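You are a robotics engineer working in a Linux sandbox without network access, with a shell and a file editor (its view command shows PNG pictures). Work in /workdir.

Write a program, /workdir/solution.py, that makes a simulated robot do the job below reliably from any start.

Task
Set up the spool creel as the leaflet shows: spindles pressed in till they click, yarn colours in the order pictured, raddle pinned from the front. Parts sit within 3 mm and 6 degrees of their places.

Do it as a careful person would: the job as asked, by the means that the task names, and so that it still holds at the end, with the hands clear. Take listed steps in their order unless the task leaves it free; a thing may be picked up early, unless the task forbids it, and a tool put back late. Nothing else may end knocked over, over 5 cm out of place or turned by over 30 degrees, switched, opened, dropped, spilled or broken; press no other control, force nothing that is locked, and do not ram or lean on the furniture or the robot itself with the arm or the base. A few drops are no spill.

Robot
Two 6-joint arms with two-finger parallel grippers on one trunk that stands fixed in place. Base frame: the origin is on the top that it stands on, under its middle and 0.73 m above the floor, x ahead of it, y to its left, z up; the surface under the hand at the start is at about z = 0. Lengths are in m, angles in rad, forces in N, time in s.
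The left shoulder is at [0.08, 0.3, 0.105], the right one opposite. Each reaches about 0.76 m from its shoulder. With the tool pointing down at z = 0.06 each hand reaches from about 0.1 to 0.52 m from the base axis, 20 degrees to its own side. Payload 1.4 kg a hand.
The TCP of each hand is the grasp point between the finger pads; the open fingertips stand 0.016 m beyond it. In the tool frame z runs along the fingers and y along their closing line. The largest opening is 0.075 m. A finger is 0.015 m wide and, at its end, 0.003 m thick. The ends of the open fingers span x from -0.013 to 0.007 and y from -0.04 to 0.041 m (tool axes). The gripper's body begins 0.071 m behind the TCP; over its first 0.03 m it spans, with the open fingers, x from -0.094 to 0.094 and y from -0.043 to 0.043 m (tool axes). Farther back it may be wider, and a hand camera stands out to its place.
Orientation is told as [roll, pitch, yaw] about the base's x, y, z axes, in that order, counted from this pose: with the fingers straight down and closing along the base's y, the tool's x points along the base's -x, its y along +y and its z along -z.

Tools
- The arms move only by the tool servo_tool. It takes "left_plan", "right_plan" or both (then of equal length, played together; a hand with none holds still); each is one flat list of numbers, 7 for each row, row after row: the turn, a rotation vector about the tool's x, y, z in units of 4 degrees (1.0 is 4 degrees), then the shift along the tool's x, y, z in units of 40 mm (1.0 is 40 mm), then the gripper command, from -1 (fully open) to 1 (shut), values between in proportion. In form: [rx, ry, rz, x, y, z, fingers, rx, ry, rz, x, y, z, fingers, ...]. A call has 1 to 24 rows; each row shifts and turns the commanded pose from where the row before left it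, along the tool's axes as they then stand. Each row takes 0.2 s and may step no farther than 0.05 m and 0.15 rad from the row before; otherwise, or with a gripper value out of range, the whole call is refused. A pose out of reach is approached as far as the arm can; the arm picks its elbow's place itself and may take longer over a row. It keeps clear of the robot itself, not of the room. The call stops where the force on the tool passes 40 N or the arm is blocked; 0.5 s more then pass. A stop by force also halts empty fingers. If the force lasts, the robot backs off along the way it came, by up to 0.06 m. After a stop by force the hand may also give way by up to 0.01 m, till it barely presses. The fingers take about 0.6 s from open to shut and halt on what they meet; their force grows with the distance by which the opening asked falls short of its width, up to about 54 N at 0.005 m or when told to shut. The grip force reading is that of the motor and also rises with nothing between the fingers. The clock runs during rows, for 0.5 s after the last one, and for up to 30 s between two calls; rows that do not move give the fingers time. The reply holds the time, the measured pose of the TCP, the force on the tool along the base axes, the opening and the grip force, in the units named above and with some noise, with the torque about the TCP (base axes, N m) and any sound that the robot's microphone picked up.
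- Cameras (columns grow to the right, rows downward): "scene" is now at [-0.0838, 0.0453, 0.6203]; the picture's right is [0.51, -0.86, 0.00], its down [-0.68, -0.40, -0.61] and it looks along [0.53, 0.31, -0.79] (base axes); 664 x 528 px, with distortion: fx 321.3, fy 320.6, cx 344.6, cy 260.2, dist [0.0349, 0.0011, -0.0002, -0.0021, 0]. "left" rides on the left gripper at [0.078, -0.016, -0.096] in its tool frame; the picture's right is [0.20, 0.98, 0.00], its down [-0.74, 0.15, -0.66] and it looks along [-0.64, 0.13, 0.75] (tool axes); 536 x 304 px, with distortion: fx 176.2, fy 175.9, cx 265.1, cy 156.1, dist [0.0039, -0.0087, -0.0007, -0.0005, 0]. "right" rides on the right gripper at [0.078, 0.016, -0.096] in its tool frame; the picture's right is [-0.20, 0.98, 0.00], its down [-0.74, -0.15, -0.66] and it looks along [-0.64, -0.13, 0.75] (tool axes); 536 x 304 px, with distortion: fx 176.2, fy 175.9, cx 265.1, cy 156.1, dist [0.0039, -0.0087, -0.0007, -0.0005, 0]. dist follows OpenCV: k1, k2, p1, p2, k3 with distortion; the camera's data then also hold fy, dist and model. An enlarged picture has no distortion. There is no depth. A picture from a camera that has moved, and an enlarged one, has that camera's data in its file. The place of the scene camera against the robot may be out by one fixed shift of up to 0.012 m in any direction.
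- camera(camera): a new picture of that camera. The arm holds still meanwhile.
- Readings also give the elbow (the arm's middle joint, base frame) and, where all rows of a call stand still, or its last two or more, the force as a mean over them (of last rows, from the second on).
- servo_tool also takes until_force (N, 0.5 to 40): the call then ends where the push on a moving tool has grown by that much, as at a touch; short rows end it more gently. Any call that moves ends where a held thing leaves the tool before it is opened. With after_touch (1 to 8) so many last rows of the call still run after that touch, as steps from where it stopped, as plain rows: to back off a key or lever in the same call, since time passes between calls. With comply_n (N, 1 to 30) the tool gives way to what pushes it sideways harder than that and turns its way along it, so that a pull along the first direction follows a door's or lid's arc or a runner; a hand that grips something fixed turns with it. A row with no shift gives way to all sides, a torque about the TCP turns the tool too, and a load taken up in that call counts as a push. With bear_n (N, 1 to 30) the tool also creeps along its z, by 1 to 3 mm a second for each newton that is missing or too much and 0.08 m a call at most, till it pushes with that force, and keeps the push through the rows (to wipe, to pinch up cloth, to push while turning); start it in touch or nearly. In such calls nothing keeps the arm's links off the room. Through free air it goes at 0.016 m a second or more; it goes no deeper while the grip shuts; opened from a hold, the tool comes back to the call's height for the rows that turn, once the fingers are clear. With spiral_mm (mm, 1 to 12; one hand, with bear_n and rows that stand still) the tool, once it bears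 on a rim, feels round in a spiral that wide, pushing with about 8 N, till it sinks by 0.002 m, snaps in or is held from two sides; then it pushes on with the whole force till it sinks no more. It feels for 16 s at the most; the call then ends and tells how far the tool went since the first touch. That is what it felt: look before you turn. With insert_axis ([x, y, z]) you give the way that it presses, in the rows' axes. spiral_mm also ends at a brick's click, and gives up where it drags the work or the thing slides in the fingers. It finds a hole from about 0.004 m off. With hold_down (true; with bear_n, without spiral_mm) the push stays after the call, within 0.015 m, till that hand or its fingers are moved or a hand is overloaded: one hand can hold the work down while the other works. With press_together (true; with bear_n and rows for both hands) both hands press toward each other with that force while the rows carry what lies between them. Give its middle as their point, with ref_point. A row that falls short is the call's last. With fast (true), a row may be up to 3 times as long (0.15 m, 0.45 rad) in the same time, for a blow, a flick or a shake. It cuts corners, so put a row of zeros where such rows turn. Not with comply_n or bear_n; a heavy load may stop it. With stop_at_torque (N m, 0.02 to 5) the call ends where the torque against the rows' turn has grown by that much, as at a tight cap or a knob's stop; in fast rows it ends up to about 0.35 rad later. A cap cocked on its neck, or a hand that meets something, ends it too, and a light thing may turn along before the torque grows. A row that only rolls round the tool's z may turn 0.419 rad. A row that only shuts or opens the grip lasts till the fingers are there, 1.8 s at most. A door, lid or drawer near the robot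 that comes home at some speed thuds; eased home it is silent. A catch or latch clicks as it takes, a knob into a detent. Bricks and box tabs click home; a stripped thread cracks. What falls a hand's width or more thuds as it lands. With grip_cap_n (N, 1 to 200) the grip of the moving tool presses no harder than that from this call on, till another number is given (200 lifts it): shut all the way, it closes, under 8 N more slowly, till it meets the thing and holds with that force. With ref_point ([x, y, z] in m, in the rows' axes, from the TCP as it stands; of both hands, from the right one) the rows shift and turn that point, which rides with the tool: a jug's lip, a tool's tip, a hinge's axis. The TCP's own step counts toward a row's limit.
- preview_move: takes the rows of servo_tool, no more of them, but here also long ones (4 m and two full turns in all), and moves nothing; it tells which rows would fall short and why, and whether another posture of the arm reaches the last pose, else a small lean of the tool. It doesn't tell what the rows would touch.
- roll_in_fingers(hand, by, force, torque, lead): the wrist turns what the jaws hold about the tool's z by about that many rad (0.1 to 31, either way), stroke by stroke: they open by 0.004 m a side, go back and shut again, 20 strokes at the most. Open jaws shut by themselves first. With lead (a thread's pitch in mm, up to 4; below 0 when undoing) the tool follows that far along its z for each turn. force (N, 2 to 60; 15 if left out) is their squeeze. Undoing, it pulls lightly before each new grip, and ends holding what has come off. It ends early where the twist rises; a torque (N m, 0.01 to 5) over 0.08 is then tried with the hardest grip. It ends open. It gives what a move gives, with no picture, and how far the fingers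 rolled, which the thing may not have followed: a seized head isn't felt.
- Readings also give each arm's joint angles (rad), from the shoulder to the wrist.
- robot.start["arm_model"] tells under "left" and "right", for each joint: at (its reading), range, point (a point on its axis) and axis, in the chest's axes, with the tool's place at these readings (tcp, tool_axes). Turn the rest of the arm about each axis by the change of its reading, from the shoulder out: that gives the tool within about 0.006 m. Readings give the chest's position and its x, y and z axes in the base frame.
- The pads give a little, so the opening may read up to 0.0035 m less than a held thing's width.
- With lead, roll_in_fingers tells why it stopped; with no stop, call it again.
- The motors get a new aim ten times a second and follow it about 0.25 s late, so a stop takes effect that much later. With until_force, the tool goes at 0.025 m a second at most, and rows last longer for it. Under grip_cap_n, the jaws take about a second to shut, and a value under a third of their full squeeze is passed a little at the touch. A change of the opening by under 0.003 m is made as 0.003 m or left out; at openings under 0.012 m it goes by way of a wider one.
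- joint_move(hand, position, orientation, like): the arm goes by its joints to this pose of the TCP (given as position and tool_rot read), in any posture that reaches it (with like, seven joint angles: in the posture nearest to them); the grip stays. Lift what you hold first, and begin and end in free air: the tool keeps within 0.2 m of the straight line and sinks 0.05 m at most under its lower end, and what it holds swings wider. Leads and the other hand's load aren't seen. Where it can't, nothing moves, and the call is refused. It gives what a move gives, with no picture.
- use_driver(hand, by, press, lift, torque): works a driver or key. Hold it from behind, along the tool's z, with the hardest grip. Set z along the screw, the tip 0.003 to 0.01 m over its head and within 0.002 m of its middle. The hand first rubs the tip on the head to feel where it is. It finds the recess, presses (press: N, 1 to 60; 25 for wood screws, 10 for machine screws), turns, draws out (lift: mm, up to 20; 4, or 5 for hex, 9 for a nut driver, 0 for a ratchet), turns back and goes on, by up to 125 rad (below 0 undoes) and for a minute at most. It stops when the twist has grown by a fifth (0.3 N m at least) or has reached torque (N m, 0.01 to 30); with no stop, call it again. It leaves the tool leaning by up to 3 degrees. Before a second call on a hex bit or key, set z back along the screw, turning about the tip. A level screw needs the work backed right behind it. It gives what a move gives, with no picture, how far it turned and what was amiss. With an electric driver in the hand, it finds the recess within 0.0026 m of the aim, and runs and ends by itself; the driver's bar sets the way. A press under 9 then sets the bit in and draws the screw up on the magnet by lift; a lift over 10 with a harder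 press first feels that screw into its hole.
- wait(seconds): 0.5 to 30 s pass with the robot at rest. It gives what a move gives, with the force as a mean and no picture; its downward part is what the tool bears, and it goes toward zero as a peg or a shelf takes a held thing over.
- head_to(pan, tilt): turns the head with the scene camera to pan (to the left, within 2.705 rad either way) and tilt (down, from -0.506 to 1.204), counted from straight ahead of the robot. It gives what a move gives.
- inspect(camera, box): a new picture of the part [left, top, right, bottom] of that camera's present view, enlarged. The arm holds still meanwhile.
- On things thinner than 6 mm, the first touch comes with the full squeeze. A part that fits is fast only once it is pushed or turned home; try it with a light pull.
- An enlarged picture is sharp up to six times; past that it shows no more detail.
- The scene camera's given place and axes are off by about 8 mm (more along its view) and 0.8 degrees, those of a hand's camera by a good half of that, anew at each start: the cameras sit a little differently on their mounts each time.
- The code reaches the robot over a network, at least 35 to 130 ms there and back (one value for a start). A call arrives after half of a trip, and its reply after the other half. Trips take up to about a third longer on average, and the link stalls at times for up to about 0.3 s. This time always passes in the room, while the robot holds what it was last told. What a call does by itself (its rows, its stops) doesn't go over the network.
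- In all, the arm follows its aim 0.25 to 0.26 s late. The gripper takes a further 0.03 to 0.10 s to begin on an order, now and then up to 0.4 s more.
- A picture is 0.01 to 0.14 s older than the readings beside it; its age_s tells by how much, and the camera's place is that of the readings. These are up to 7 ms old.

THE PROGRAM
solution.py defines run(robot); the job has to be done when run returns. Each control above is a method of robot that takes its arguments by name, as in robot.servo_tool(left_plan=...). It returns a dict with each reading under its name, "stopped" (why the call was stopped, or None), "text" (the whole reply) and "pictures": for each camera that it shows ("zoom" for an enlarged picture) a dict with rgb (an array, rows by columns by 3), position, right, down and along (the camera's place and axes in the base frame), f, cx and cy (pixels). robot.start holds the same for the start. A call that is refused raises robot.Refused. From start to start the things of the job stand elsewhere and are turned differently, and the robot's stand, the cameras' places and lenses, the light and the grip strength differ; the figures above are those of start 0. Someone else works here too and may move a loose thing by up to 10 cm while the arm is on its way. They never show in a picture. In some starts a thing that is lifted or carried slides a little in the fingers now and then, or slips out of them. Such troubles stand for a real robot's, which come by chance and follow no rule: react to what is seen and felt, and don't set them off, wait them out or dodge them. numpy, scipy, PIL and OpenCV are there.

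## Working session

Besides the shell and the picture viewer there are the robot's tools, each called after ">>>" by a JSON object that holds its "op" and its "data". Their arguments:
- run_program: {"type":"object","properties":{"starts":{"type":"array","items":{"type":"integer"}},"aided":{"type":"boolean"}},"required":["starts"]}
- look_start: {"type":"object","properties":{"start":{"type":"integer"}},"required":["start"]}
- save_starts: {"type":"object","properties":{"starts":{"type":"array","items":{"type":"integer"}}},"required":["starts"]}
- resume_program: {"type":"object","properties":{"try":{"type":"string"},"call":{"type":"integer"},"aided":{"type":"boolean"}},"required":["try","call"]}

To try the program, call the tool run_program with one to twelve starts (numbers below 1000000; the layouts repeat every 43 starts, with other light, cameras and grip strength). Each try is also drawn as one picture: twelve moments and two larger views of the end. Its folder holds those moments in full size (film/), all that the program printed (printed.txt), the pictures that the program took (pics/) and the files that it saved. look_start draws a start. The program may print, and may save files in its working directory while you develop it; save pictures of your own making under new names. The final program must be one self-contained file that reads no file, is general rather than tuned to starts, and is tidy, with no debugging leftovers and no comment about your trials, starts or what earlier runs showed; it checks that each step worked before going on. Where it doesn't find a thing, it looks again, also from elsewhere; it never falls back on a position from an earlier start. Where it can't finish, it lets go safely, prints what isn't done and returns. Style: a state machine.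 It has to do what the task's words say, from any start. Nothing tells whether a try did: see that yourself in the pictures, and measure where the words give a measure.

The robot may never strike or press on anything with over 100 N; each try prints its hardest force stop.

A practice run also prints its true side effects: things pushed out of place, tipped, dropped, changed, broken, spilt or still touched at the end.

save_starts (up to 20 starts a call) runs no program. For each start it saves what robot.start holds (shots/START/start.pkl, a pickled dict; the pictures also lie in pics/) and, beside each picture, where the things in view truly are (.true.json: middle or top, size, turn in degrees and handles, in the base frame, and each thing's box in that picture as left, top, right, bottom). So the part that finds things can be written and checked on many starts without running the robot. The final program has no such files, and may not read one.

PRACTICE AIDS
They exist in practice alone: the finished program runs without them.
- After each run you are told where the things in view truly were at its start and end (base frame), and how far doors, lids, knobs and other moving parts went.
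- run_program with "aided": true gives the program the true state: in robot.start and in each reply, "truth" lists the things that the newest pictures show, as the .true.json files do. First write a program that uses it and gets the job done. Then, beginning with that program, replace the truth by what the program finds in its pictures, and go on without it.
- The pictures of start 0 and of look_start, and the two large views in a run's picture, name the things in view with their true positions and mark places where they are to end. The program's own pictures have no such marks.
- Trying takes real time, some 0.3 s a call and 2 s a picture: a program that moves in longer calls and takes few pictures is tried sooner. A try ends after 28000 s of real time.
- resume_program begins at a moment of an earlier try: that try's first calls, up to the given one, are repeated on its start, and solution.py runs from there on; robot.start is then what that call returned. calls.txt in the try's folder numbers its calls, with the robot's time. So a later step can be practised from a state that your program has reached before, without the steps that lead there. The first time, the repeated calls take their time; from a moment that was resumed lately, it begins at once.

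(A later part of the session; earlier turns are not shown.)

```bash
cd /workdir && cat src/f_plan.py src/g_look.py src/i_seat.py
```

```text
# ----------------------------------------------------------------------------------------------
# Planning: how to hold a part, and ways that keep clear of everything
# ----------------------------------------------------------------------------------------------

FAR = 0.03
STANDOFF = 0.05
SLACK = 0.018
MAST = Shape().box((-0.07, -0.08, 0), (0.05, 0.08, 0.075)).rod((-0.008, 0), 2, 0, 0.55, 0.042)
TUCKED = np.array([0, -0.25, 0.05, 1.3, 0, 0])

Place = collections.namedtuple("Place", "pose way seat")
Way = collections.namedtuple("Way", "cost risk clear vias")
Hold = collections.namedtuple("Hold", "arm grasp cost tool")


class Room:
    """Everything that an arm has to keep clear of."""

    def __init__(self, arms):
        self.arms, self.things, self.clutter = arms, [], None
        self.random = np.random.default_rng(0)

    def shows(self, view, points, skip=()):
        """Tells for each point whether the view has it in plain sight."""
        local = apply(inverse(view.eye), points)
        shown = (local[:, 2] > 0.02) & view.inside(view.pixels(local))
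        solids = [(thing.kind.shape, thing.pose) for thing in self.things if thing not in skip]
        for arm in self.arms:
            own = norm(arm.eye()[:3, 3] - view.eye[:3, 3]) < 0.03
            solids += zip([*LINKS[:-1], gripper_shape(arm.opening) if own else LINKS[-1]], arm.links())
        for shape, placed in solids:
            back = inverse(placed)
            shown[shown] = shape.first_hit(apply(back, view.eye[:3, 3]), apply(back, points[shown]), 0.002) > 1
        return shown

    def of(self, kind):
        return [thing for thing in self.things if thing.kind is kind]

    def crowded(self, thing, depth, skip=()):
        """Tells whether a thing would reach that deep into another one."""
        points = apply(thing.pose, thing.kind.core)
        return any(np.sort(other.kind.shape.distance(apply(inverse(other.pose), points)))[4] < -depth
                   for other in self.things if other not in (thing, thing.base, *skip))

    def clearance(self, arm, q, opening, load=None, skip=(), seats=()):
        """Least distance of the arm from anything, for each row of q. load is a kind and its grip.

        Things in skip are left out, and the load may touch its seats and the table that they are on.
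        The other arm is parked: only one arm at a time leaves its parking place.
        """
        links = arm.links(q)
        sets = [(5, finger_balls(opening)), (5, arm.balls)]
        if load:
            sets.append((5, np.c_[apply(load[1], load[0].balls[:, :3]), load[0].balls[:, 3:]]))
        sets += list(LINK_BALLS.items())
        points = np.concatenate([balls[:, :3] @ links[:, k, :3, :3].transpose(0, 2, 1) + links[:, k, None, :3, 3] for k, balls in sets], 1)
        radii = np.concatenate([balls[:, 3] for _, balls in sets])
        ends = np.cumsum([len(balls) for _, balls in sets])
        own = np.ones(len(radii), bool)
        own[ends[1]:ends[2]] = not load
        least = np.minimum(np.where(own | (not seats), points[..., 2] - radii, FAR).min(1), FAR)

        wrist_out = ((links[:, 4, :3, 3] - links[:, 0, :3, 3]) * links[:, 0, :3, 0]).sum(1)
        least = np.minimum(least, wrist_out - 0.02)
        hand, read = np.vstack([balls for k, balls in sets if k == 5]), link_poses(q)
        guarded = hand[:, :3] @ read[:, 5, :3, :3].transpose(0, 2, 1) + read[:, 5, None, :3, 3]
        for other in self.arms:
            beside = guarded + arm.stand[:3, 3] - other.stand[:3, 3]
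            if np.abs(beside[..., 1]).min() < 0.3:
                distances = guard_distance(beside, read if other is arm else link_poses(other.parked[None]))
                least = np.minimum(least, (distances - hand[:, 3:].sum(1)).min(1))

        others = [(thing.kind.shape, thing.pose, thing in seats) for thing in self.things if thing not in skip]
        others += [(shape, link, False) for other in self.arms if other is not arm for shape, link in zip(LINKS, other.links(other.parked))]
        flat, count = points.reshape(-1, 3), len(radii)
        for shape, placed, seat in others + [(MAST, np.eye(4), False)]:
            corners = apply(placed, shape.corners())
            near = np.arange(len(flat))
            for axis in (1, 0, 2):
                values, reach = flat[near, axis], radii[near % count] + FAR
                near = near[(values > corners[:, axis].min() - reach) & (values < corners[:, axis].max() + reach)]
            near = near[own[near % count]] if seat else near
            if len(near):
                np.minimum.at(least, near // count, shape.distance(apply(inverse(placed), flat[near])) - radii[near % count])
        if self.clutter:
            least = np.minimum(least, (self.clutter.distance(flat).reshape(-1, count) - radii).min(1).clip(0.004))
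        return least

    def holds(self, arm, part, grasp, place, grip, opening):
        """Tool poses that hold the part at a place, one for each turn that looks alike, and their costs."""
        grip = inverse(grasp.tool) if grip is None else grip
        tools = place.pose @ part.kind.turns @ inverse(grip)
        backed = np.stack([tools @ pose(-EZ * STANDOFF * share) for share in (0, 0.3, 0.6, 1)], 1)
        lifted = np.stack([tools + pose(place.way * share) - np.eye(4) for share in (0, 0.3, 0.6, 1)], 1)
        q = arm.joints(np.concatenate([backed, lifted], 1))
        room = joint_room(q).min(1)
        costs = np.full(len(tools), np.inf)
        good = (room > 0.04) & (np.nan_to_num(q[..., 2], nan=-9).min(1) > -1.05) & (np.abs(np.diff(q[:, :4], axis=1)).max((1, 2)) < 0.5)
        if good.any():
            empty = self.clearance(arm, q[good, :4].reshape(-1, 6), opening, skip=[part])
            laden = self.clearance(arm, q[good, 4:].reshape(-1, 6), grasp.width, (part.kind, grip), [part], place.seat)
            clear = np.minimum(empty, laden).reshape(-1, 4).min(1)
            at = q[good, 0]
            costs[good] = np.where(clear > 0.0015, 0.012 / (clear.clip(0) + 0.001), np.inf) + 0.06 / room[good].clip(0, 0.3) \
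                + 0.15 * at[:, 5] ** 2 + 0.4 * at[:, 4] ** 2 + 0.5 * np.minimum(at[:, 2] + 0.3, 0) ** 2
        return tools, costs

    def hold(self, arm, part, grasp, place, picking=False, grip=None):
        """The best way to hold the part at a place with a grasp; its cost is infinite if there is none."""
        tools, costs = self.holds(arm, part, grasp, place, grip, grasp.width + (SLACK if picking else part.kind.release))
        return Hold(arm, grasp, costs.min(), tools[costs.argmin()])

    def hold_over(self, arm, part, grasp, place, grip=None):
        """The best way to put the part down at a place. A slim one may be let go just over it, to keep the fingers off the table."""
        for drop in (0, 0.007, 0.014) if part.kind in (PIN, SPINDLE) else (0,):
            hold = self.hold(arm, part, grasp, place._replace(pose=shifted(place.pose, EZ * drop)), True, grip)
            if hold.cost < np.inf:
                break
        return hold._replace(cost=hold.cost + 60 * drop)

    def side_views(self, arm, thing):
        """Joint angles at which the hand's camera has a thing in view from its side, the nearest first."""
        q = self.viewpoints(arm, thing.middle, 0.2)
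        slant = unit((arm.tool(q) @ arm.seat())[:, :3, 3] - thing.middle) @ thing.pose[:3, 2]
        q = q[(slant > -0.1) & (slant < 0.75)]
        return q[np.argsort(norm(q - arm.q, 1))]

    def viewpoints(self, arm, target, distance):
        """Joint angles at which the hand's camera has a point in plain view, the handiest first."""
        seat = arm.seat()
        ahead = seat[:3, 3] + distance * unit(np.array([-0.4, -0.3 * np.sign(seat[1, 3]), 1]))
        outward = np.arctan2(*(target - arm.stand[:3, 3])[1::-1])
        tools = np.array([pose(target, turn(EZ * (outward + yaw * DEG)) @ turn(-EY * tilt * DEG) @ DOWN) @ pose(-ahead)
                          for yaw in range(-120, 121, 20) for tilt in range(-45, 61, 15)])
        q = arm.joints(tools)
        q = q[(joint_room(q) > 0.1) & (tools[:, 2, 3] > (0.18 if arm.held else 0.13))]
        q = q[self.clearance(arm, q, arm.opening, arm.load, [arm.held]) > 0.02] if len(q) else q
        return q[np.argsort(0.3 * q[:, 5] ** 2 + q[:, 4] ** 2 + 0.1 / joint_room(q).clip(0, 0.4))]

    @staticmethod
    def raised(arm, q, height):
        """Joint angles with the tool so much higher, leaning outward as far as it needs to."""
        tool = shifted(arm.tool(q), EZ * height)
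        across = np.array([np.sin(q[0]), -np.cos(q[0]), 0])
        found = arm.joints(np.array([nudged(tool, np.r_[0, 0, 0, across * lean]) for lean in np.arange(0, 1.2, 0.1)]))
        return next((row for row in found if joint_room(row) > 0.04), q)

    def way(self, arm, goal, opening):
        """Joint angles to pass through so as to reach the goal, or None."""
        start, load, skip = arm.q, arm.load, [arm.held]
        ends = np.array([start, goal])
        end_room, end_at = self.clearance(arm, ends, opening, load, skip), arm.tool(ends)[:, :3, 3]
        lowest = np.vstack([apply(arm.grip, arm.held.kind.corners) if load else np.zeros((0, 3)), [EZ * FINGERTIP]])

        def heights(q):
            tools = arm.tool(q)
            return (lowest @ tools[:, 2, :3].T + tools[:, 2, 3]).min(0)

        def judge(vias):
            legs = list(itertools.pairwise([start, *vias, goal]))
            lengths = [np.abs((b - a) * (0.5, 0.5, 0.4, 0.25, 0.2, 0.15)).sum() for a, b in legs]
            q = np.vstack([np.linspace(a, b, int(length / 0.025) + 3) for (a, b), length in zip(legs, lengths)])
            away, clear = arm.tool(q)[:, None, :3, 3] - end_at, self.clearance(arm, q, opening, load, skip)
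            short, too_short = (np.maximum(np.minimum(most, (end_room + growth * norm(away, -1)).min(1) - 0.003) - clear, 0)
                                for most, growth in ((0.022, 0.2), (0.013, 0.06)))
            low = np.minimum(0.1, (heights(ends) + norm(away[..., :2], -1)).min(1) - 0.01) - heights(q)
            risk = 8 * max(low.max(), 0) + 30 * short.sum() + 5 * too_short.any()
            return Way(sum(lengths) + 0.1 * len(vias) + risk, risk, not too_short.any(), vias)

        def tucked(q):
            return np.r_[q[0], TUCKED[1:]]

        ups = [[self.raised(arm, q, height) for height in (0.05, 0.1, 0.15)] for q in ends]
        choices = [[q] for q in ups[0] + ups[1]] + [[a, b] for a in ups[0] for b in ups[1]]
        choices += [[ups[0][k], tucked(start), tucked(goal), ups[1][k]] for k in (0, 1)]
        choices += [[ups[0][1], tucked((start + goal) / 2), ups[1][1]]]
        ways = [judge([])]
        if ways[0].cost > 0.3:
            ways += map(judge, choices)
        for attempt in range(300):
            ways.sort(key=lambda way: way.cost)
            if ways[0].clear and ways[0].risk < 0.15 + 0.02 * attempt:
                return [*ways[0].vias, goal]
            vias = np.array([start, *ways[self.random.integers(min(4, len(ways)))].vias, goal])
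            if len(vias) == 2 or (len(vias) < 7 and self.random.random() < 0.3):
                k = self.random.integers(1, len(vias))
                vias = np.insert(vias, k, self.raised(arm, (vias[k - 1] + vias[k]) / 2, self.random.uniform(0, 0.08)), 0)
            else:
                vias += self.random.normal(0, self.random.choice((0.05, 0.2)), vias.shape) * (self.random.random((len(vias), 1)) < 0.5)
            ways.append(judge(list(np.clip(vias[1:-1], JOINT_LOW + 0.1, JOINT_HIGH - 0.05))))
        return None


# ----------------------------------------------------------------------------------------------
# Measuring things whose place is roughly known
# ----------------------------------------------------------------------------------------------


def sliding(thing, shift, spin=0.0):
    """Spreads of a thing that may lie elsewhere on its level and be turned on it. The raddle's rests raise it a little."""
    upright = thing.kind.round and abs(thing.pose[2, 2]) > 0.9
    return np.array([shift, shift, 0.0015 * (thing.kind is RADDLE), 0, 0, 0 if upright else spin])


def wobbling(shift, lean):
    """Spreads of a thing that may be off in every way."""
    return np.array([shift] * 3 + [lean] * 3)


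class Sight:
    """One picture, fitted to the camera's error, the loose things' poses and the grip of a held one.

    loose maps things, bases first, to their spreads in the room's axes, gripped are those of the held
    part in the tool's axes, and marks are things whose poses are taken as known.
    """

    def __init__(self, room, camera, views, loose=None, gripped=None, marks=None, steady=False, unseen=()):
        self.camera, self.views, self.view, self.loose = camera, views, views[0], dict(loose or {})
        self.held = camera.held if gripped is not None else None
        self.marks = [t for t in room.things if t.kind in FIXTURES] if marks is None else marks
        self.eye = camera.eye()
        spreads = list(self.loose.values()) + ([gripped] if self.held else [])
        self.used = np.r_[np.ones(6), *spreads] > 0
        covariance = np.diag(np.r_[np.zeros(6), *spreads] ** 2)
        covariance[:6, :6] = camera.spread() * (1e-4 if steady else 1)
        if self.held and gripped[0] < 0.003:
            ray = unit(camera.grip[:3, 3] - camera.seat()[:3, 3])
            across = np.eye(3) - 0.97 * np.outer(ray, ray)
            covariance[-6:-3, -6:-3] = across @ covariance[-6:-3, -6:-3] @ across
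        self.covariance = covariance[self.used][:, self.used]

        back = inverse(self.eye)
        self.hiders = [(t, t.kind.shape, back @ t.pose, 0.0002) for t in room.things if t not in unseen and self.shows(t.corners())]
        for arm in room.arms:
            if arm is camera:
                self.hiders.append((arm, gripper_shape(arm.opening), inverse(arm.seat()), 0.0005))
            else:
                self.hiders += [(arm, shape, back @ link, 0.004) for shape, link in zip(LINKS, arm.links())
                                if self.shows(apply(link, shape.corners()))]
        self.things = list(self.loose) + ([self.held] if self.held else []) + [t for t in self.marks if t not in self.loose and self.shows(t.corners())]
        self.fit, self.support, self.count = None, {}, {}

    def shows(self, corners):
        local = apply(inverse(self.eye), corners)
        pixels = self.view.pixels(local)
        return local[:, 2].max() > 0 and (pixels.max(0) > -20).all() and (pixels.min(0) < self.view.size + 20).all()

    def state(self, x):
        """The camera's pose, the loose things' poses and the grip at the parameters x."""
        steps = np.zeros(len(self.used))
        steps[self.used] = x
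        steps = steps.reshape(-1, 6)
        poses = {}
        for thing, step in zip(self.loose, steps[1:]):
            placed = poses[thing.base] @ thing.local if thing.base in poses else thing.pose
            poses[thing] = nudged(placed @ pose(thing.pivot), step) @ pose(-thing.pivot)
        grip = self.held and nudged(pose(PAD), steps[-1]) @ pose(-PAD) @ self.camera.grip
        return nudged(self.eye, steps[0]), poses, grip

    def scene(self, x):
        eye, poses, grip = self.state(x)
        placed = {t: inverse(eye) @ poses.get(t, t.pose) for t in self.things}
        if self.held:
            placed[self.held] = inverse(self.camera.seat()) @ grip
        return [(view, t.kind.shape, placed[t], [(shape, placed.get(owner, at), grow) for owner, shape, at, grow in self.hiders if owner is not t])
                for view in self.shown for t in self.things]

    def run(self):
        if not self.things:
            return self
        self.shown, spread = self.views[:1], 0.0
        for x in np.linalg.cholesky(self.covariance).T:
            moves = [self.view.pixels(apply(a[2], t.kind.middle)) - self.view.pixels(apply(b[2], t.kind.middle))
                     for t, a, b in zip(self.things, self.scene(0.01 * x), self.scene(0 * x))]
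            spread = spread + (norm(np.array(moves), 1) / 0.01) ** 2
        reach = np.clip(2.5 * np.sqrt(np.min(spread) if not self.loose and not self.held else np.max(spread[:len(self.loose) + bool(self.held)])), 8, 70)
        self.fit = Fit(self.scene, self.covariance).run(int(reach), 12 if reach < 20 else 40)
        self.support, self.count = dict(zip(self.things, self.fit.support)), dict(zip(self.things, self.fit.counts))
        if len(self.views) > 1:
            self.shown = self.views
            self.fit = Fit(self.scene, self.covariance, self.fit.x).run(8, 0)
        trace_sight(self, reach)  #DEV
        return self

    def share(self, thing):
        """How much of a thing is in the picture and not hidden."""
        whole = visible_edges(None, thing.kind.shape, inverse(self.eye) @ thing.pose)[0]
        return self.count.get(thing, 0) / max(len(whole), 1)

    def sees(self, thing):
        return self.count.get(thing, 0) >= 12 and self.support[thing] >= (0.4 if thing.kind is PIN else 0.55)

    def misses(self, thing):
        """Tells whether a thing that ought to show well doesn't."""
        return self.count.get(thing, 0) >= 40 and self.support[thing] < 0.4 and (thing.kind is BOARD or self.share(thing) > 0.6)

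    def agrees(self):
        """Tells whether the picture bears out most of what is known."""
        return sum(self.support[t] * self.count[t] for t in self.things) > max(60, 0.55 * sum(self.count.values()))

    def keep(self):
        """Takes over what the fit has found."""
        eye, poses, grip = self.state(self.fit.x)
        self.camera.learn(self.fit.x[:6], self.fit.covariance[:6, :6])
        for view in self.views:
            view.eye = eye
        for thing, placed in poses.items():
            thing.pose = placed
        if self.held:
            self.camera.grip = grip
        if self.camera.held:
            self.camera.held.pose = self.camera.tool() @ self.camera.grip


# ----------------------------------------------------------------------------------------------
# Where the parts go
# ----------------------------------------------------------------------------------------------

class Seat:
    """A place on the base for a part. under lists the seats of the parts that it goes onto."""

    def __init__(self, name, kind, room, spot, under=(), colour=None):
        self.name, self.kind, self.room, self.spot, self.under, self.colour = name, kind, room, spot, under, colour
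        self.board, self.spin, self.setbacks = room.of(BOARD)[0], np.eye(4), 0

    @property
    def part(self):
        """The part that is in it, home or not, or None."""
        return next((part for part in self.room.of(self.kind)
                     if part.base is self.board and norm((part.local - self.spot)[:3, 3]) < 0.035), None)

    @property
    def done(self):
        return self.part is not None and self.part.home

    def takes(self, part):
        if self.part:
            return part is self.part
        return part.kind is self.kind and part.colour == self.colour and part.base is not self.board

    def loose(self):
        """The seated parts that it goes onto, with how far they may be from where they were seen last."""
        return {seat.part: np.array([0.0002] * 3 + [0.008, 0.008, 0 if seat.kind.round else 0.01]) for seat in self.under[:1] if self.kind is not RADDLE}

    def pose(self):
        """The part's pose at home, moved over to the spindle's tip or the post's hole as they truly stand."""
        home = self.board.pose @ self.spot @ self.spin
        if self.kind is SPOOL:
            return shifted(home, (apply(self.under[0].part.pose, EZ * 0.106) - apply(home, EZ * 0.08)) * (1, 1, 0))
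        if self.kind is PIN:
            return shifted(home, apply(self.under[0].part.pose, EZ * POST_EYE) - apply(home, EZ * 0.02))
        return home

    def place(self):
        """Where the part is let go."""
        home, kind = self.pose(), self.kind
        way = home[:3, 2] * (kind.mouths[0] + 0.015 - kind.short)
        return Place(home @ pose(EZ * kind.short), way, [self.board] + [seat.part for seat in self.under])


def seats_as_pictured(room, colours):
    """The seats for each step of the leaflet; within a step, those farthest from the robot come first."""
    holes = np.argsort(-HOLES[:, 0], kind="stable")
    spindles = [Seat(f"spindle {k + 1}", SPINDLE, room, pose((*HOLES[k], 0.01))) for k in holes]
    spools = [Seat(f"{colours[k]} spool", SPOOL, room, pose((*HOLES[k], 0.036)), [under], colours[k]) for k, under in zip(holes, spindles)]
    posts = [Seat(f"{side} post", POST, room, pose((*at, 0.008))) for side, at in zip(("left", "right"), SOCKETS)]
    raddle = Seat("raddle", RADDLE, room, pose((SOCKETS[0, 0], 0, 0.061)), posts)
    pins = [Seat(f"{side} pin", PIN, room, post.spot @ pose((0.02, 0, POST_EYE), turn(-EY * np.pi / 2)), [post, raddle])
            for side, post in zip(("left", "right"), posts)]
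    return [spindles, spools, posts, [raddle], pins]


def source_of(part, room):
    """The place that a part is taken from: out of a fixture along its own z, else straight up."""
    way = part.pose[:3, 2] * (part.kind.mouths[0] + 0.01) if part.base else EZ * 0.027
    return Place(part.pose, way, room.things)


def stopovers(part, room):
    """Free places on the table where a part can be put down to be taken anew, the nearest first."""
    spots = table_grid((0.3, 0), 0.8, 0.04).reshape(-1, 3)
    reach = np.min([np.abs(norm(spots - arm.stand[:3, 3], 1) - 0.33) for arm in room.arms], 0)
    space = np.min([thing.kind.shape.distance(apply(inverse(thing.pose), spots)) for thing in room.things if thing is not part]
                   + [room.clutter.distance(spots + EZ * 0.02), spots[:, 0] - 0.03], 0) - norm(part.kind.corners[-1] - part.kind.middle)
    merit = np.minimum(space, 0.08) - 0.4 * reach - 0.1 * norm(spots - part.middle, 1)
    chosen = []
    for k in np.argsort(-merit):
        if space[k] > 0.015 and len(chosen) < 4 and all(norm(spots[k] - other) > 0.1 for other in chosen):
            chosen.append(spots[k])
    for spot, rest in itertools.product(chosen, part.kind.rests):
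        upright = rest[2, 2] > 0.9
        for yaw in range(0, 360 // len(part.kind.turns) if upright else 360, 30):
            placed = pose(spot, turn(EZ * yaw * DEG)) @ shifted(rest, -apply(rest, part.kind.middle) * (1, 1, 0))
            yield Place(placed, EZ * 0.027, [part])
```

```bash
cd /workdir && cat src/j_skills.py; cat dev_trace.py; cat exp12.py
```

```text
# ----------------------------------------------------------------------------------------------
# Handling one part with one arm
# ----------------------------------------------------------------------------------------------

FIRM_GRIP = np.array([0.001, 0.0003, 0.001, 0.005, 0.015, 0.005])
LOOSE_GRIP = np.array([0.004, 0.0005, 0.004, 0.01, 0.08, 0.02])
SLIPPED_GRIP = np.array([0.008, 0.0005, 0.012, 0.015, 0.25, 0.03])


class Hand:
    """The skills of an arm that is guided by its own camera. refuge is the last pose at which it was clear."""

    def __init__(self, room, arm):
        self.room, self.arm, self.refuge = room, arm, None

    def travel(self, goal, opening=None):
        arm = self.arm
        opening = arm.asked if opening is None else opening
        way = self.room.way(arm, goal, arm.opening if arm.held else max(opening, arm.opening))
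        if way is None:
            raise Setback("there is no clear way")
        self.refuge = None
        arm.sweep(*way, opening=opening)
        self.refuge = arm.tool()

    def get_clear(self):
        """Backs out of whatever the hand has got into; returns the part that has left its fingers, if one has."""
        arm, slipped = self.arm, None
        if arm.held:
            arm.set_fingers(0, free=False)
            if arm.opening < 0.003:
                slipped, arm.held = arm.held, None
        refuge, self.refuge = self.refuge, None
        if refuge is not None and norm(gap(arm.tool(), refuge)[:3]) > 0.004:
            arm.slide(refuge, 0.005)
        return slipped

    def views(self, close):
        return [self.arm.picture(), self.arm.picture_of(close)]

    def measure(self, part, shifts, near=()):
        """Measures a part that stands or lies up to about so far from its known place, and those near it."""
        views = self.views(part.corners())
        for shift in shifts:
            loose = {thing: sliding(thing, shift, min(20 * shift, 0.15)) for thing in (part, *near)}
            sight = Sight(self.room, self.arm, views, loose).run()
            missed = [thing for thing in near if sight.misses(thing)] if sight.sees(part) else [part]
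            if not missed:
                sight.keep()
                return sight
        raise Lost(missed[0])

    def size_up(self, part):
        """Measures a part and its neighbours before the fingers go between them."""
        near = [thing for thing in self.room.things
                if thing is not part and thing.kind in PARTS and not thing.base and norm(thing.middle - part.middle) < 0.16]
        self.measure(part, (0.003, 0.01), near)

    def sight_of(self, board, views, loose, grip=None):
        """Fits views of the base and of things on it. The base isn't fixed, so it is let slide where that fits better."""
        best = Sight(self.room, self.arm, views, loose, grip, [board]).run()
        for shift in (0.002, 0.01):
            if best.count.get(board, 0) >= 40 and best.support[board] < 0.65:
                slid = Sight(self.room, self.arm, views, {board: sliding(board, shift, 8 * shift), **loose}, grip, [board]).run()
                best = slid if slid.support[board] > best.support[board] + 0.08 else best
        if best.misses(board):
            raise Lost(board)
        return best

    def check_grip(self, close=None, loose=None, board=None):
        """Measures how the held part sits in the fingers, along with the things on the base that it is to meet."""
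        arm, part, loose = self.arm, self.arm.held, loose or {}
        if arm.opening < 0.003:
            raise Lost(part)
        views = self.views(part.corners() if close is None else close)
        for grip in (FIRM_GRIP, LOOSE_GRIP, SLIPPED_GRIP):
            sight = self.sight_of(board, views, loose, grip) if board else Sight(self.room, arm, views, loose, grip).run()
            if sight.sees(part):
                return sight.keep()
        raise Setback(f"the {part.name} doesn't show in the fingers")

    def grasp(self, part, grasp, source):
        """From the standoff, closes on the part and takes it out of its place."""
        arm, tool = self.arm, grasp.tool
        arm.settle(part.pose @ tool @ pose(-EZ * 0.022), within=0.002, calls=2)
        self.measure(part, (0.001, 0.004))
        for _ in range(4):
            arm.settle(part.pose @ tool, PAD, 0.001, calls=3)
            self.measure(part, (0.001, 0.004))
            miss = gap(pose(PAD), inverse(arm.tool()) @ part.pose @ tool @ pose(PAD))
            if norm(miss[:3]) < 0.0015 and norm(miss[3:]) < 0.03:
                break
        note('pre-close', miss * 1000, part.local[:3, 3] * 1000 if part.base else '')  #DEV
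        arm.set_fingers(0, free=False, grip_cap_n=part.kind.squeeze)
        if not -0.005 < arm.opening - grasp.width < 0.002:
            self.let_go(grasp.width + SLACK)
            raise Lost(part)
        part.sit_in(None)
        arm.held, arm.grip = part, nudged(pose(PAD), miss * (1, 0, 1, 0, 1, 0)) @ pose(-PAD) @ inverse(tool)
        g0 = arm.grip  #DEV
        self.refuge = shifted(arm.tool(), source.way)
        if arm.slide(self.refuge, 0.005)["stopped"]:
            raise Setback(f"the {part.name} doesn't come free")
        self.check_grip()
        note('grip off', gap(g0, arm.grip) * 1000, 'w', arm.opening * 1000)  #DEV

    def let_go(self, opening):
        """Opens the fingers and backs them off."""
        self.arm.set_fingers(opening)
        self.arm.held, self.refuge = None, self.arm.tool() @ pose(-EZ * STANDOFF)
        self.arm.slide(self.refuge)

    def set_down(self, goal, opening):
        """Lowers the held part onto the table at a pose and lets go of it."""
        arm, part = self.arm, self.arm.held
        self.check_grip()
        arm.settle(shifted(goal, EZ * 0.005) @ inverse(arm.grip), part.kind.middle @ arm.grip[:3, :3].T + arm.grip[:3, 3], 0.002)
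        arm.slide(shifted(arm.tool(), -EZ * 0.008), 0.002, free=False)
        arm.relax()
        self.let_go(opening)
        part.pose = shifted(goal, -EZ * part.kind.shape.lowest(goal))
        self.measure(part, (0.003, 0.01))

    def offset(self, goal):
        """Where the held part's feet are, in the frame of its goal."""
        part = self.arm.held
        return apply(inverse(goal) @ part.pose, part.kind.feet) - part.kind.feet

    def hover(self, seat, height, within, aside=(0, 0)):
        """Holds the part at a height over its seat, by sight."""
        arm, part = self.arm, self.arm.held
        for _ in range(4):
            arm.settle(seat.pose() @ pose((*aside, height)) @ inverse(arm.grip), arm.grip[:3, 3], within,
                       0.005 if len(part.kind.feet) > 1 else 0.015, 4)
            self.watch(seat)
            if norm(self.offset(seat.pose())[:, :2] - aside, 1).max() < 1.5 * within:
                return

    def watch(self, seat):
        part = self.arm.held
        close = apply(part.pose, part.kind.corners.clip((-0.02, -0.08, 0), (0.02, 0.08, 0.03)))
        self.check_grip(np.vstack([close, apply(seat.pose(), [EZ * part.kind.mouths[0]])]), seat.loose(), seat.board)
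        note('   at', (self.offset(seat.pose()) * 1000).ravel(), gap(np.eye(4), inverse(seat.pose()) @ part.pose)[3:] / DEG, 'F', self.arm.force)  #DEV

    def stir(self, seat, mouth):
        """Lowers the part through a mouth, circling lightly so that it finds its way in."""
        arm, kind, goal = self.arm, self.arm.held.kind, seat.pose()
        shares = np.minimum(np.arange(1, 25) / 20, 1)
        angles, widths = 2 * np.pi * 3 * shares, np.sqrt(np.sin(np.pi * shares).clip(0))
        heights = 0.001 - (kind.lead + 0.003) * shares - np.r_[np.zeros(20), 0.001, 0.002, 0.002, 0.002]
        heights += mouth - self.offset(goal)[:, 2].mean()
        steps = np.hstack([np.outer(values, goal[:3, 2]) for values in (heights, kind.stir[2] * widths * np.sin(1.6 * angles))])
        shifts = (kind.stir[:2] * widths[:, None] * np.c_[np.cos(angles), np.sin(angles)]) @ goal[:3, :2].T
        arm.steer(arm.grip[:3, 3], steps, shifts, free=False)

    def enter(self, seat, mouth):
        """Brings the part through a mouth, which it meets at that height over its seat.

        The camera judges distance least well, so the attempts spread along its line of sight.
        """
        arm, kind = self.arm, self.arm.held.kind
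        ray = unit(-apply(inverse(seat.pose()), arm.eye()[:3, 3])[:2])
        for attempt, farther in enumerate((0, 1, -1, 2, 0, -2, 1, -1)):
            self.hover(seat, mouth + 0.003, 0.0007, 0.0013 * farther * ray)
            self.stir(seat, mouth)
            self.watch(seat)
            above = self.offset(seat.pose())[:, 2].max() - mouth
            note('RES', kind.name, attempt, 'above %.1f' % (above * 1000), 'IN' if above < -kind.lead - 0.0015 else 'OUT')  #DEV
            if above < -kind.lead - 0.0015:
                return
            arm.slide(shifted(arm.tool(), seat.pose()[:3, 2] * 0.005), 0.003)
        raise Setback(f"the {arm.held.name} doesn't go in")

    def insert(self, seat):
        """From above its seat, puts the held part in and presses it on to where it is let go."""
        arm, kind = self.arm, self.arm.held.kind
        self.watch(seat)
        arm.clicked = False
        for mouth in kind.mouths:
            self.enter(seat, mouth)
        goal = seat.place().pose
        end = shifted(arm.tool(), -goal[:3, 2] * self.offset(goal)[:, 2].mean())
        arm.slide(end, 0.005, free=False)
        if kind.push and not arm.clicked:
            arm.press(end, arm.grip[:3, 3], -goal[:3, 2], kind.push)
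        arm.relax()
        if kind is SPINDLE and arm.clicked:
            return
        self.watch(seat)
        if kind is SPINDLE or self.offset(seat.place().pose)[:, 2].max() > 0.006:
            raise Setback(f"the {arm.held.name} doesn't go home")

    def push_home(self, seat, tool, beyond):
        """Pushes a part that is part way in with the shut fingers; tool is their pose on it once it is home.

        What it sits in gives a little, so the fingers go somewhat beyond, and ease off slowly lest it spring back.
        """
        arm = self.arm
        for _ in range(2):
            arm.settle(seat.pose() @ pose(EZ * (seat.kind.short + 0.012)) @ tool, PAD, 0.001, calls=3)
            self.sight_of(seat.board, self.views(seat.part.corners()), seat.loose()).keep()
        home = seat.pose()
        for out, stride in ((-beyond, 0.003), (0.006, 0.0008)):
            arm.slide(home @ pose(EZ * out) @ tool, stride, free=False)
            note('   pushed', (inverse(home) @ arm.tool() @ inverse(tool))[:3, 3] * 1000, 'F', arm.force)  #DEV
        arm.slide(self.refuge)

    def check_seated(self, seat):
        """Measures the part that has been let go in a seat; returns whether it is home, or None if it doesn't show."""
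        part, kind = seat.part, seat.kind
        part.pose = seat.pose()
        views, along = self.views(part.corners()), np.abs(seat.pose()[:3, 2]).round()
        for shift in (0.0007, 0.004):
            spreads = np.r_[np.maximum(shift, (0.003 + 0.3 * kind.short) * along), 15 * shift * (1 - kind.round * along)]
            sight = self.sight_of(seat.board, views, {part: spreads, **seat.loose()})
            if sight.sees(part):
                sight.keep()
                miss = apply(inverse(seat.pose()) @ part.pose, kind.feet) - kind.feet
                note('FINAL', part.name, miss.ravel() * 1000, gap(seat.pose(), part.pose)[3:] / DEG)  #DEV
                upright = angle_between(part.pose[:3, 2], seat.pose()[:3, 2]) < 5 * DEG
                return upright and np.abs(miss[:, :2]).max() < 0.003 and miss[:, 2].max() < kind.play
        return None
import sys, os, time, pickle, resource
_t0=time.time()
np.set_printoptions(precision=2,suppress=True,linewidth=200)
_log=open('out.txt','w',buffering=1); _n={'pic':0,'call':0,'t':0}
def note(*a): print('[%d %.0fs]'%(_n['call'],_n['t']),*a,file=_log)
def trace_call(arm,path,options,reply):
    _n['t']=reply['t']
    e=gap(tool_pose(path[-1]),arm.read)
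    extra={k:v for k,v in reply.items() if not k.startswith(('left_','right_','chest','head')) and k not in('t','text','pictures','stopped','truth') and 'allow' not in k and 'stops' not in k}
    if options or reply['stopped'] or extra or VERBOSE:
        note('  ',arm.name[0],len(path),'rows',{k:v for k,v in options.items() if k!='insert_axis'} or '','err',e[:3]*1000,((path[-1]-arm.q)*1000).round().astype(int),'F',arm.force,'w %.1f'%(arm.opening*1000),'g',reply[arm.name+'_grasp_force'],(reply['stopped'] or '')[:90].replace('stopped in row','').replace('; the commanded pose is',''),list(extra.values()) or '')
def trace_sight(s,reach):
    if not s.marks and len(s.views)==1: return
    ims=[]
    for v in s.views:
        k=1.5 if v.size[0]<700 else 1; im=cv2.resize(v.rgb,None,fx=k,fy=k,interpolation=cv2.INTER_CUBIC); ims.append(im)
        for view,shape,P,h in s.scene(s.fit.x):
            if view is not v: continue
            pts,_=visible_edges(view,shape,P,h,600)
            for u in view.pixels(apply(P,pts)): cv2.circle(im,tuple((((u+.5)*k-.5)*16).astype(int).tolist()),12,(0,255,255),-1,cv2.LINE_AA,4)
    im=np.hstack(ims); v=s.view
    _n['pic']+=1; cv2.putText(im,str(_n['pic']),(4,18),0,0.6,(255,0,255),2); cv2.imwrite('fit%03d.jpg'%_n['pic'],im[:,:,::-1],[1,85])
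    x=np.zeros(len(s.used)); x[s.used]=s.fit.x; x=x.reshape(-1,6)*np.r_[[1000]*3,[1/DEG]*3]
    note('   pic',_n['pic'],s.camera.name[0],'f%d r%d'%(v.f,reach),' '.join('%s %.2f/%d'%(t.kind.name.split()[-1],s.support[t],s.count[t]) for t in s.things if s.count[t]),'|',' '.join(str(r.round(1)) for r in x))
class Counting:
    def __init__(s,r): s._r=r; s.start=r.start; s.Refused=r.Refused
    def __getattr__(s,k):
        f=getattr(s._r,k)
        def g(**kw):
            _n['call']+=1; r=f(**kw); trace_truth(r); return r
        return g
VERBOSE=False
_truth={}
def trace_truth(r):
    T=r.get('truth'); T=T.get('things',T) if isinstance(T,dict) else T
    for t in T or ():
        key=(t['name'],tuple(t['centre']),t.get('yaw'),t.get('tilt'))
        if key not in _truth and _n['call']>1: note('   true',t['name'].replace(' warp',''),(np.array(t['centre'])*1000).round(1),t.get('yaw'),t.get('tilt'))
        _truth[key]=1
_mosaic=Camera.mosaic
def mosaic(s,n):
    v=_mosaic(s,n); cv2.imwrite('mos%04d.png'%_n['call'],v.rgb[:,:,::-1])
    pickle.dump((s.name,v.f,v.centre,v.eye),open('mos%04d.pkl'%_n['call'],'wb'))
    if JOB: save_job(JOB[0],JOB[0].survey,'mj')
    return v
Camera.mosaic=mosaic; JOB=[]
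START=int(os.getcwd().split('start')[-1].split('_')[0]) if 'start' in os.getcwd() else 0

def trace_found(t,q): note('FOUND' if q>0.62 else '   found?',t.name,'%.2f'%q,(t.middle*1000).round(),'yaw %.0f'%(yaw_of(t.pose)/DEG),'lying'*bool(abs(t.pose[2,2])<.5),'in '+t.base.name if t.base else '')
def describe(g):
    z=g.tool[:3,2]; ax=g.tool[:3,0]
    return 'tilt %.0f w%.0f at %s'%(np.degrees(np.arctan2(-g.tool[2,0],-g.tool[2,2])),g.width*1000,(apply(g.tool,PAD)*1000).round())
def _named(): return {id(v):k for k,v in globals().items() if isinstance(v,(Kind,type))}
def save_job(job,state,tag='ck'):
    names=_named()
    class P(pickle.Pickler):
        def persistent_id(s,o): return 'ROBOT' if o is job.robot else names.get(id(o))
    with open(tag+'%04d.pkl'%_n['call'],'wb') as f: P(f).dump((job,state.__name__,dict(_n)))
def load_job(path,robot):
    class U(pickle.Unpickler):
        def persistent_load(s,k): return robot if k=='ROBOT' else globals()[k]
    return U(open(path,'rb')).load()
STOP=lambda job,state: False
class Stop(BaseException): pass
def trace_state(job,state):
    note('STATE',state.__name__,'cpu %.0f wall %.0f mem %.0f'%(time.process_time(),time.time()-_t0,resource.getrusage(0).ru_maxrss/1024))
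    if state.__name__ in('choose','recover','insert','carry'): save_job(job,state)
    if STOP(job,state): raise Stop()
RESUME=None; PREPARE=lambda job: None
def run(robot):
    robot=Counting(robot)
    if RESUME:
        import glob
        job,name,n=load_job(glob.glob('/workdir/runs/%s*/ck%04d.pkl'%RESUME)[0],robot); _n['call']=n['call']; state=getattr(job,name)
        if job.hold: job.hold=job.hold._replace(grasp=min(job.part.kind.grasps,key=lambda g:np.abs(g.tool-job.hold.grasp.tool).sum()))
        PREPARE(job)
    else: job=Job(robot); state=job.survey
    JOB.append(job)
    try: job.run(state)
    except Stop: print('stopped for practice')
    except Exception:
        import traceback; note(traceback.format_exc()); print(traceback.format_exc()[-1500:])
_seats=seats_as_pictured
def seats_as_pictured(b,c): return _seats(b,c)[2:]
if START%2: PIN.grasps=[g for g in PIN.grasps if 'tilt -' in describe(g)]
STOP=lambda job,state: job.setbacks>3
```

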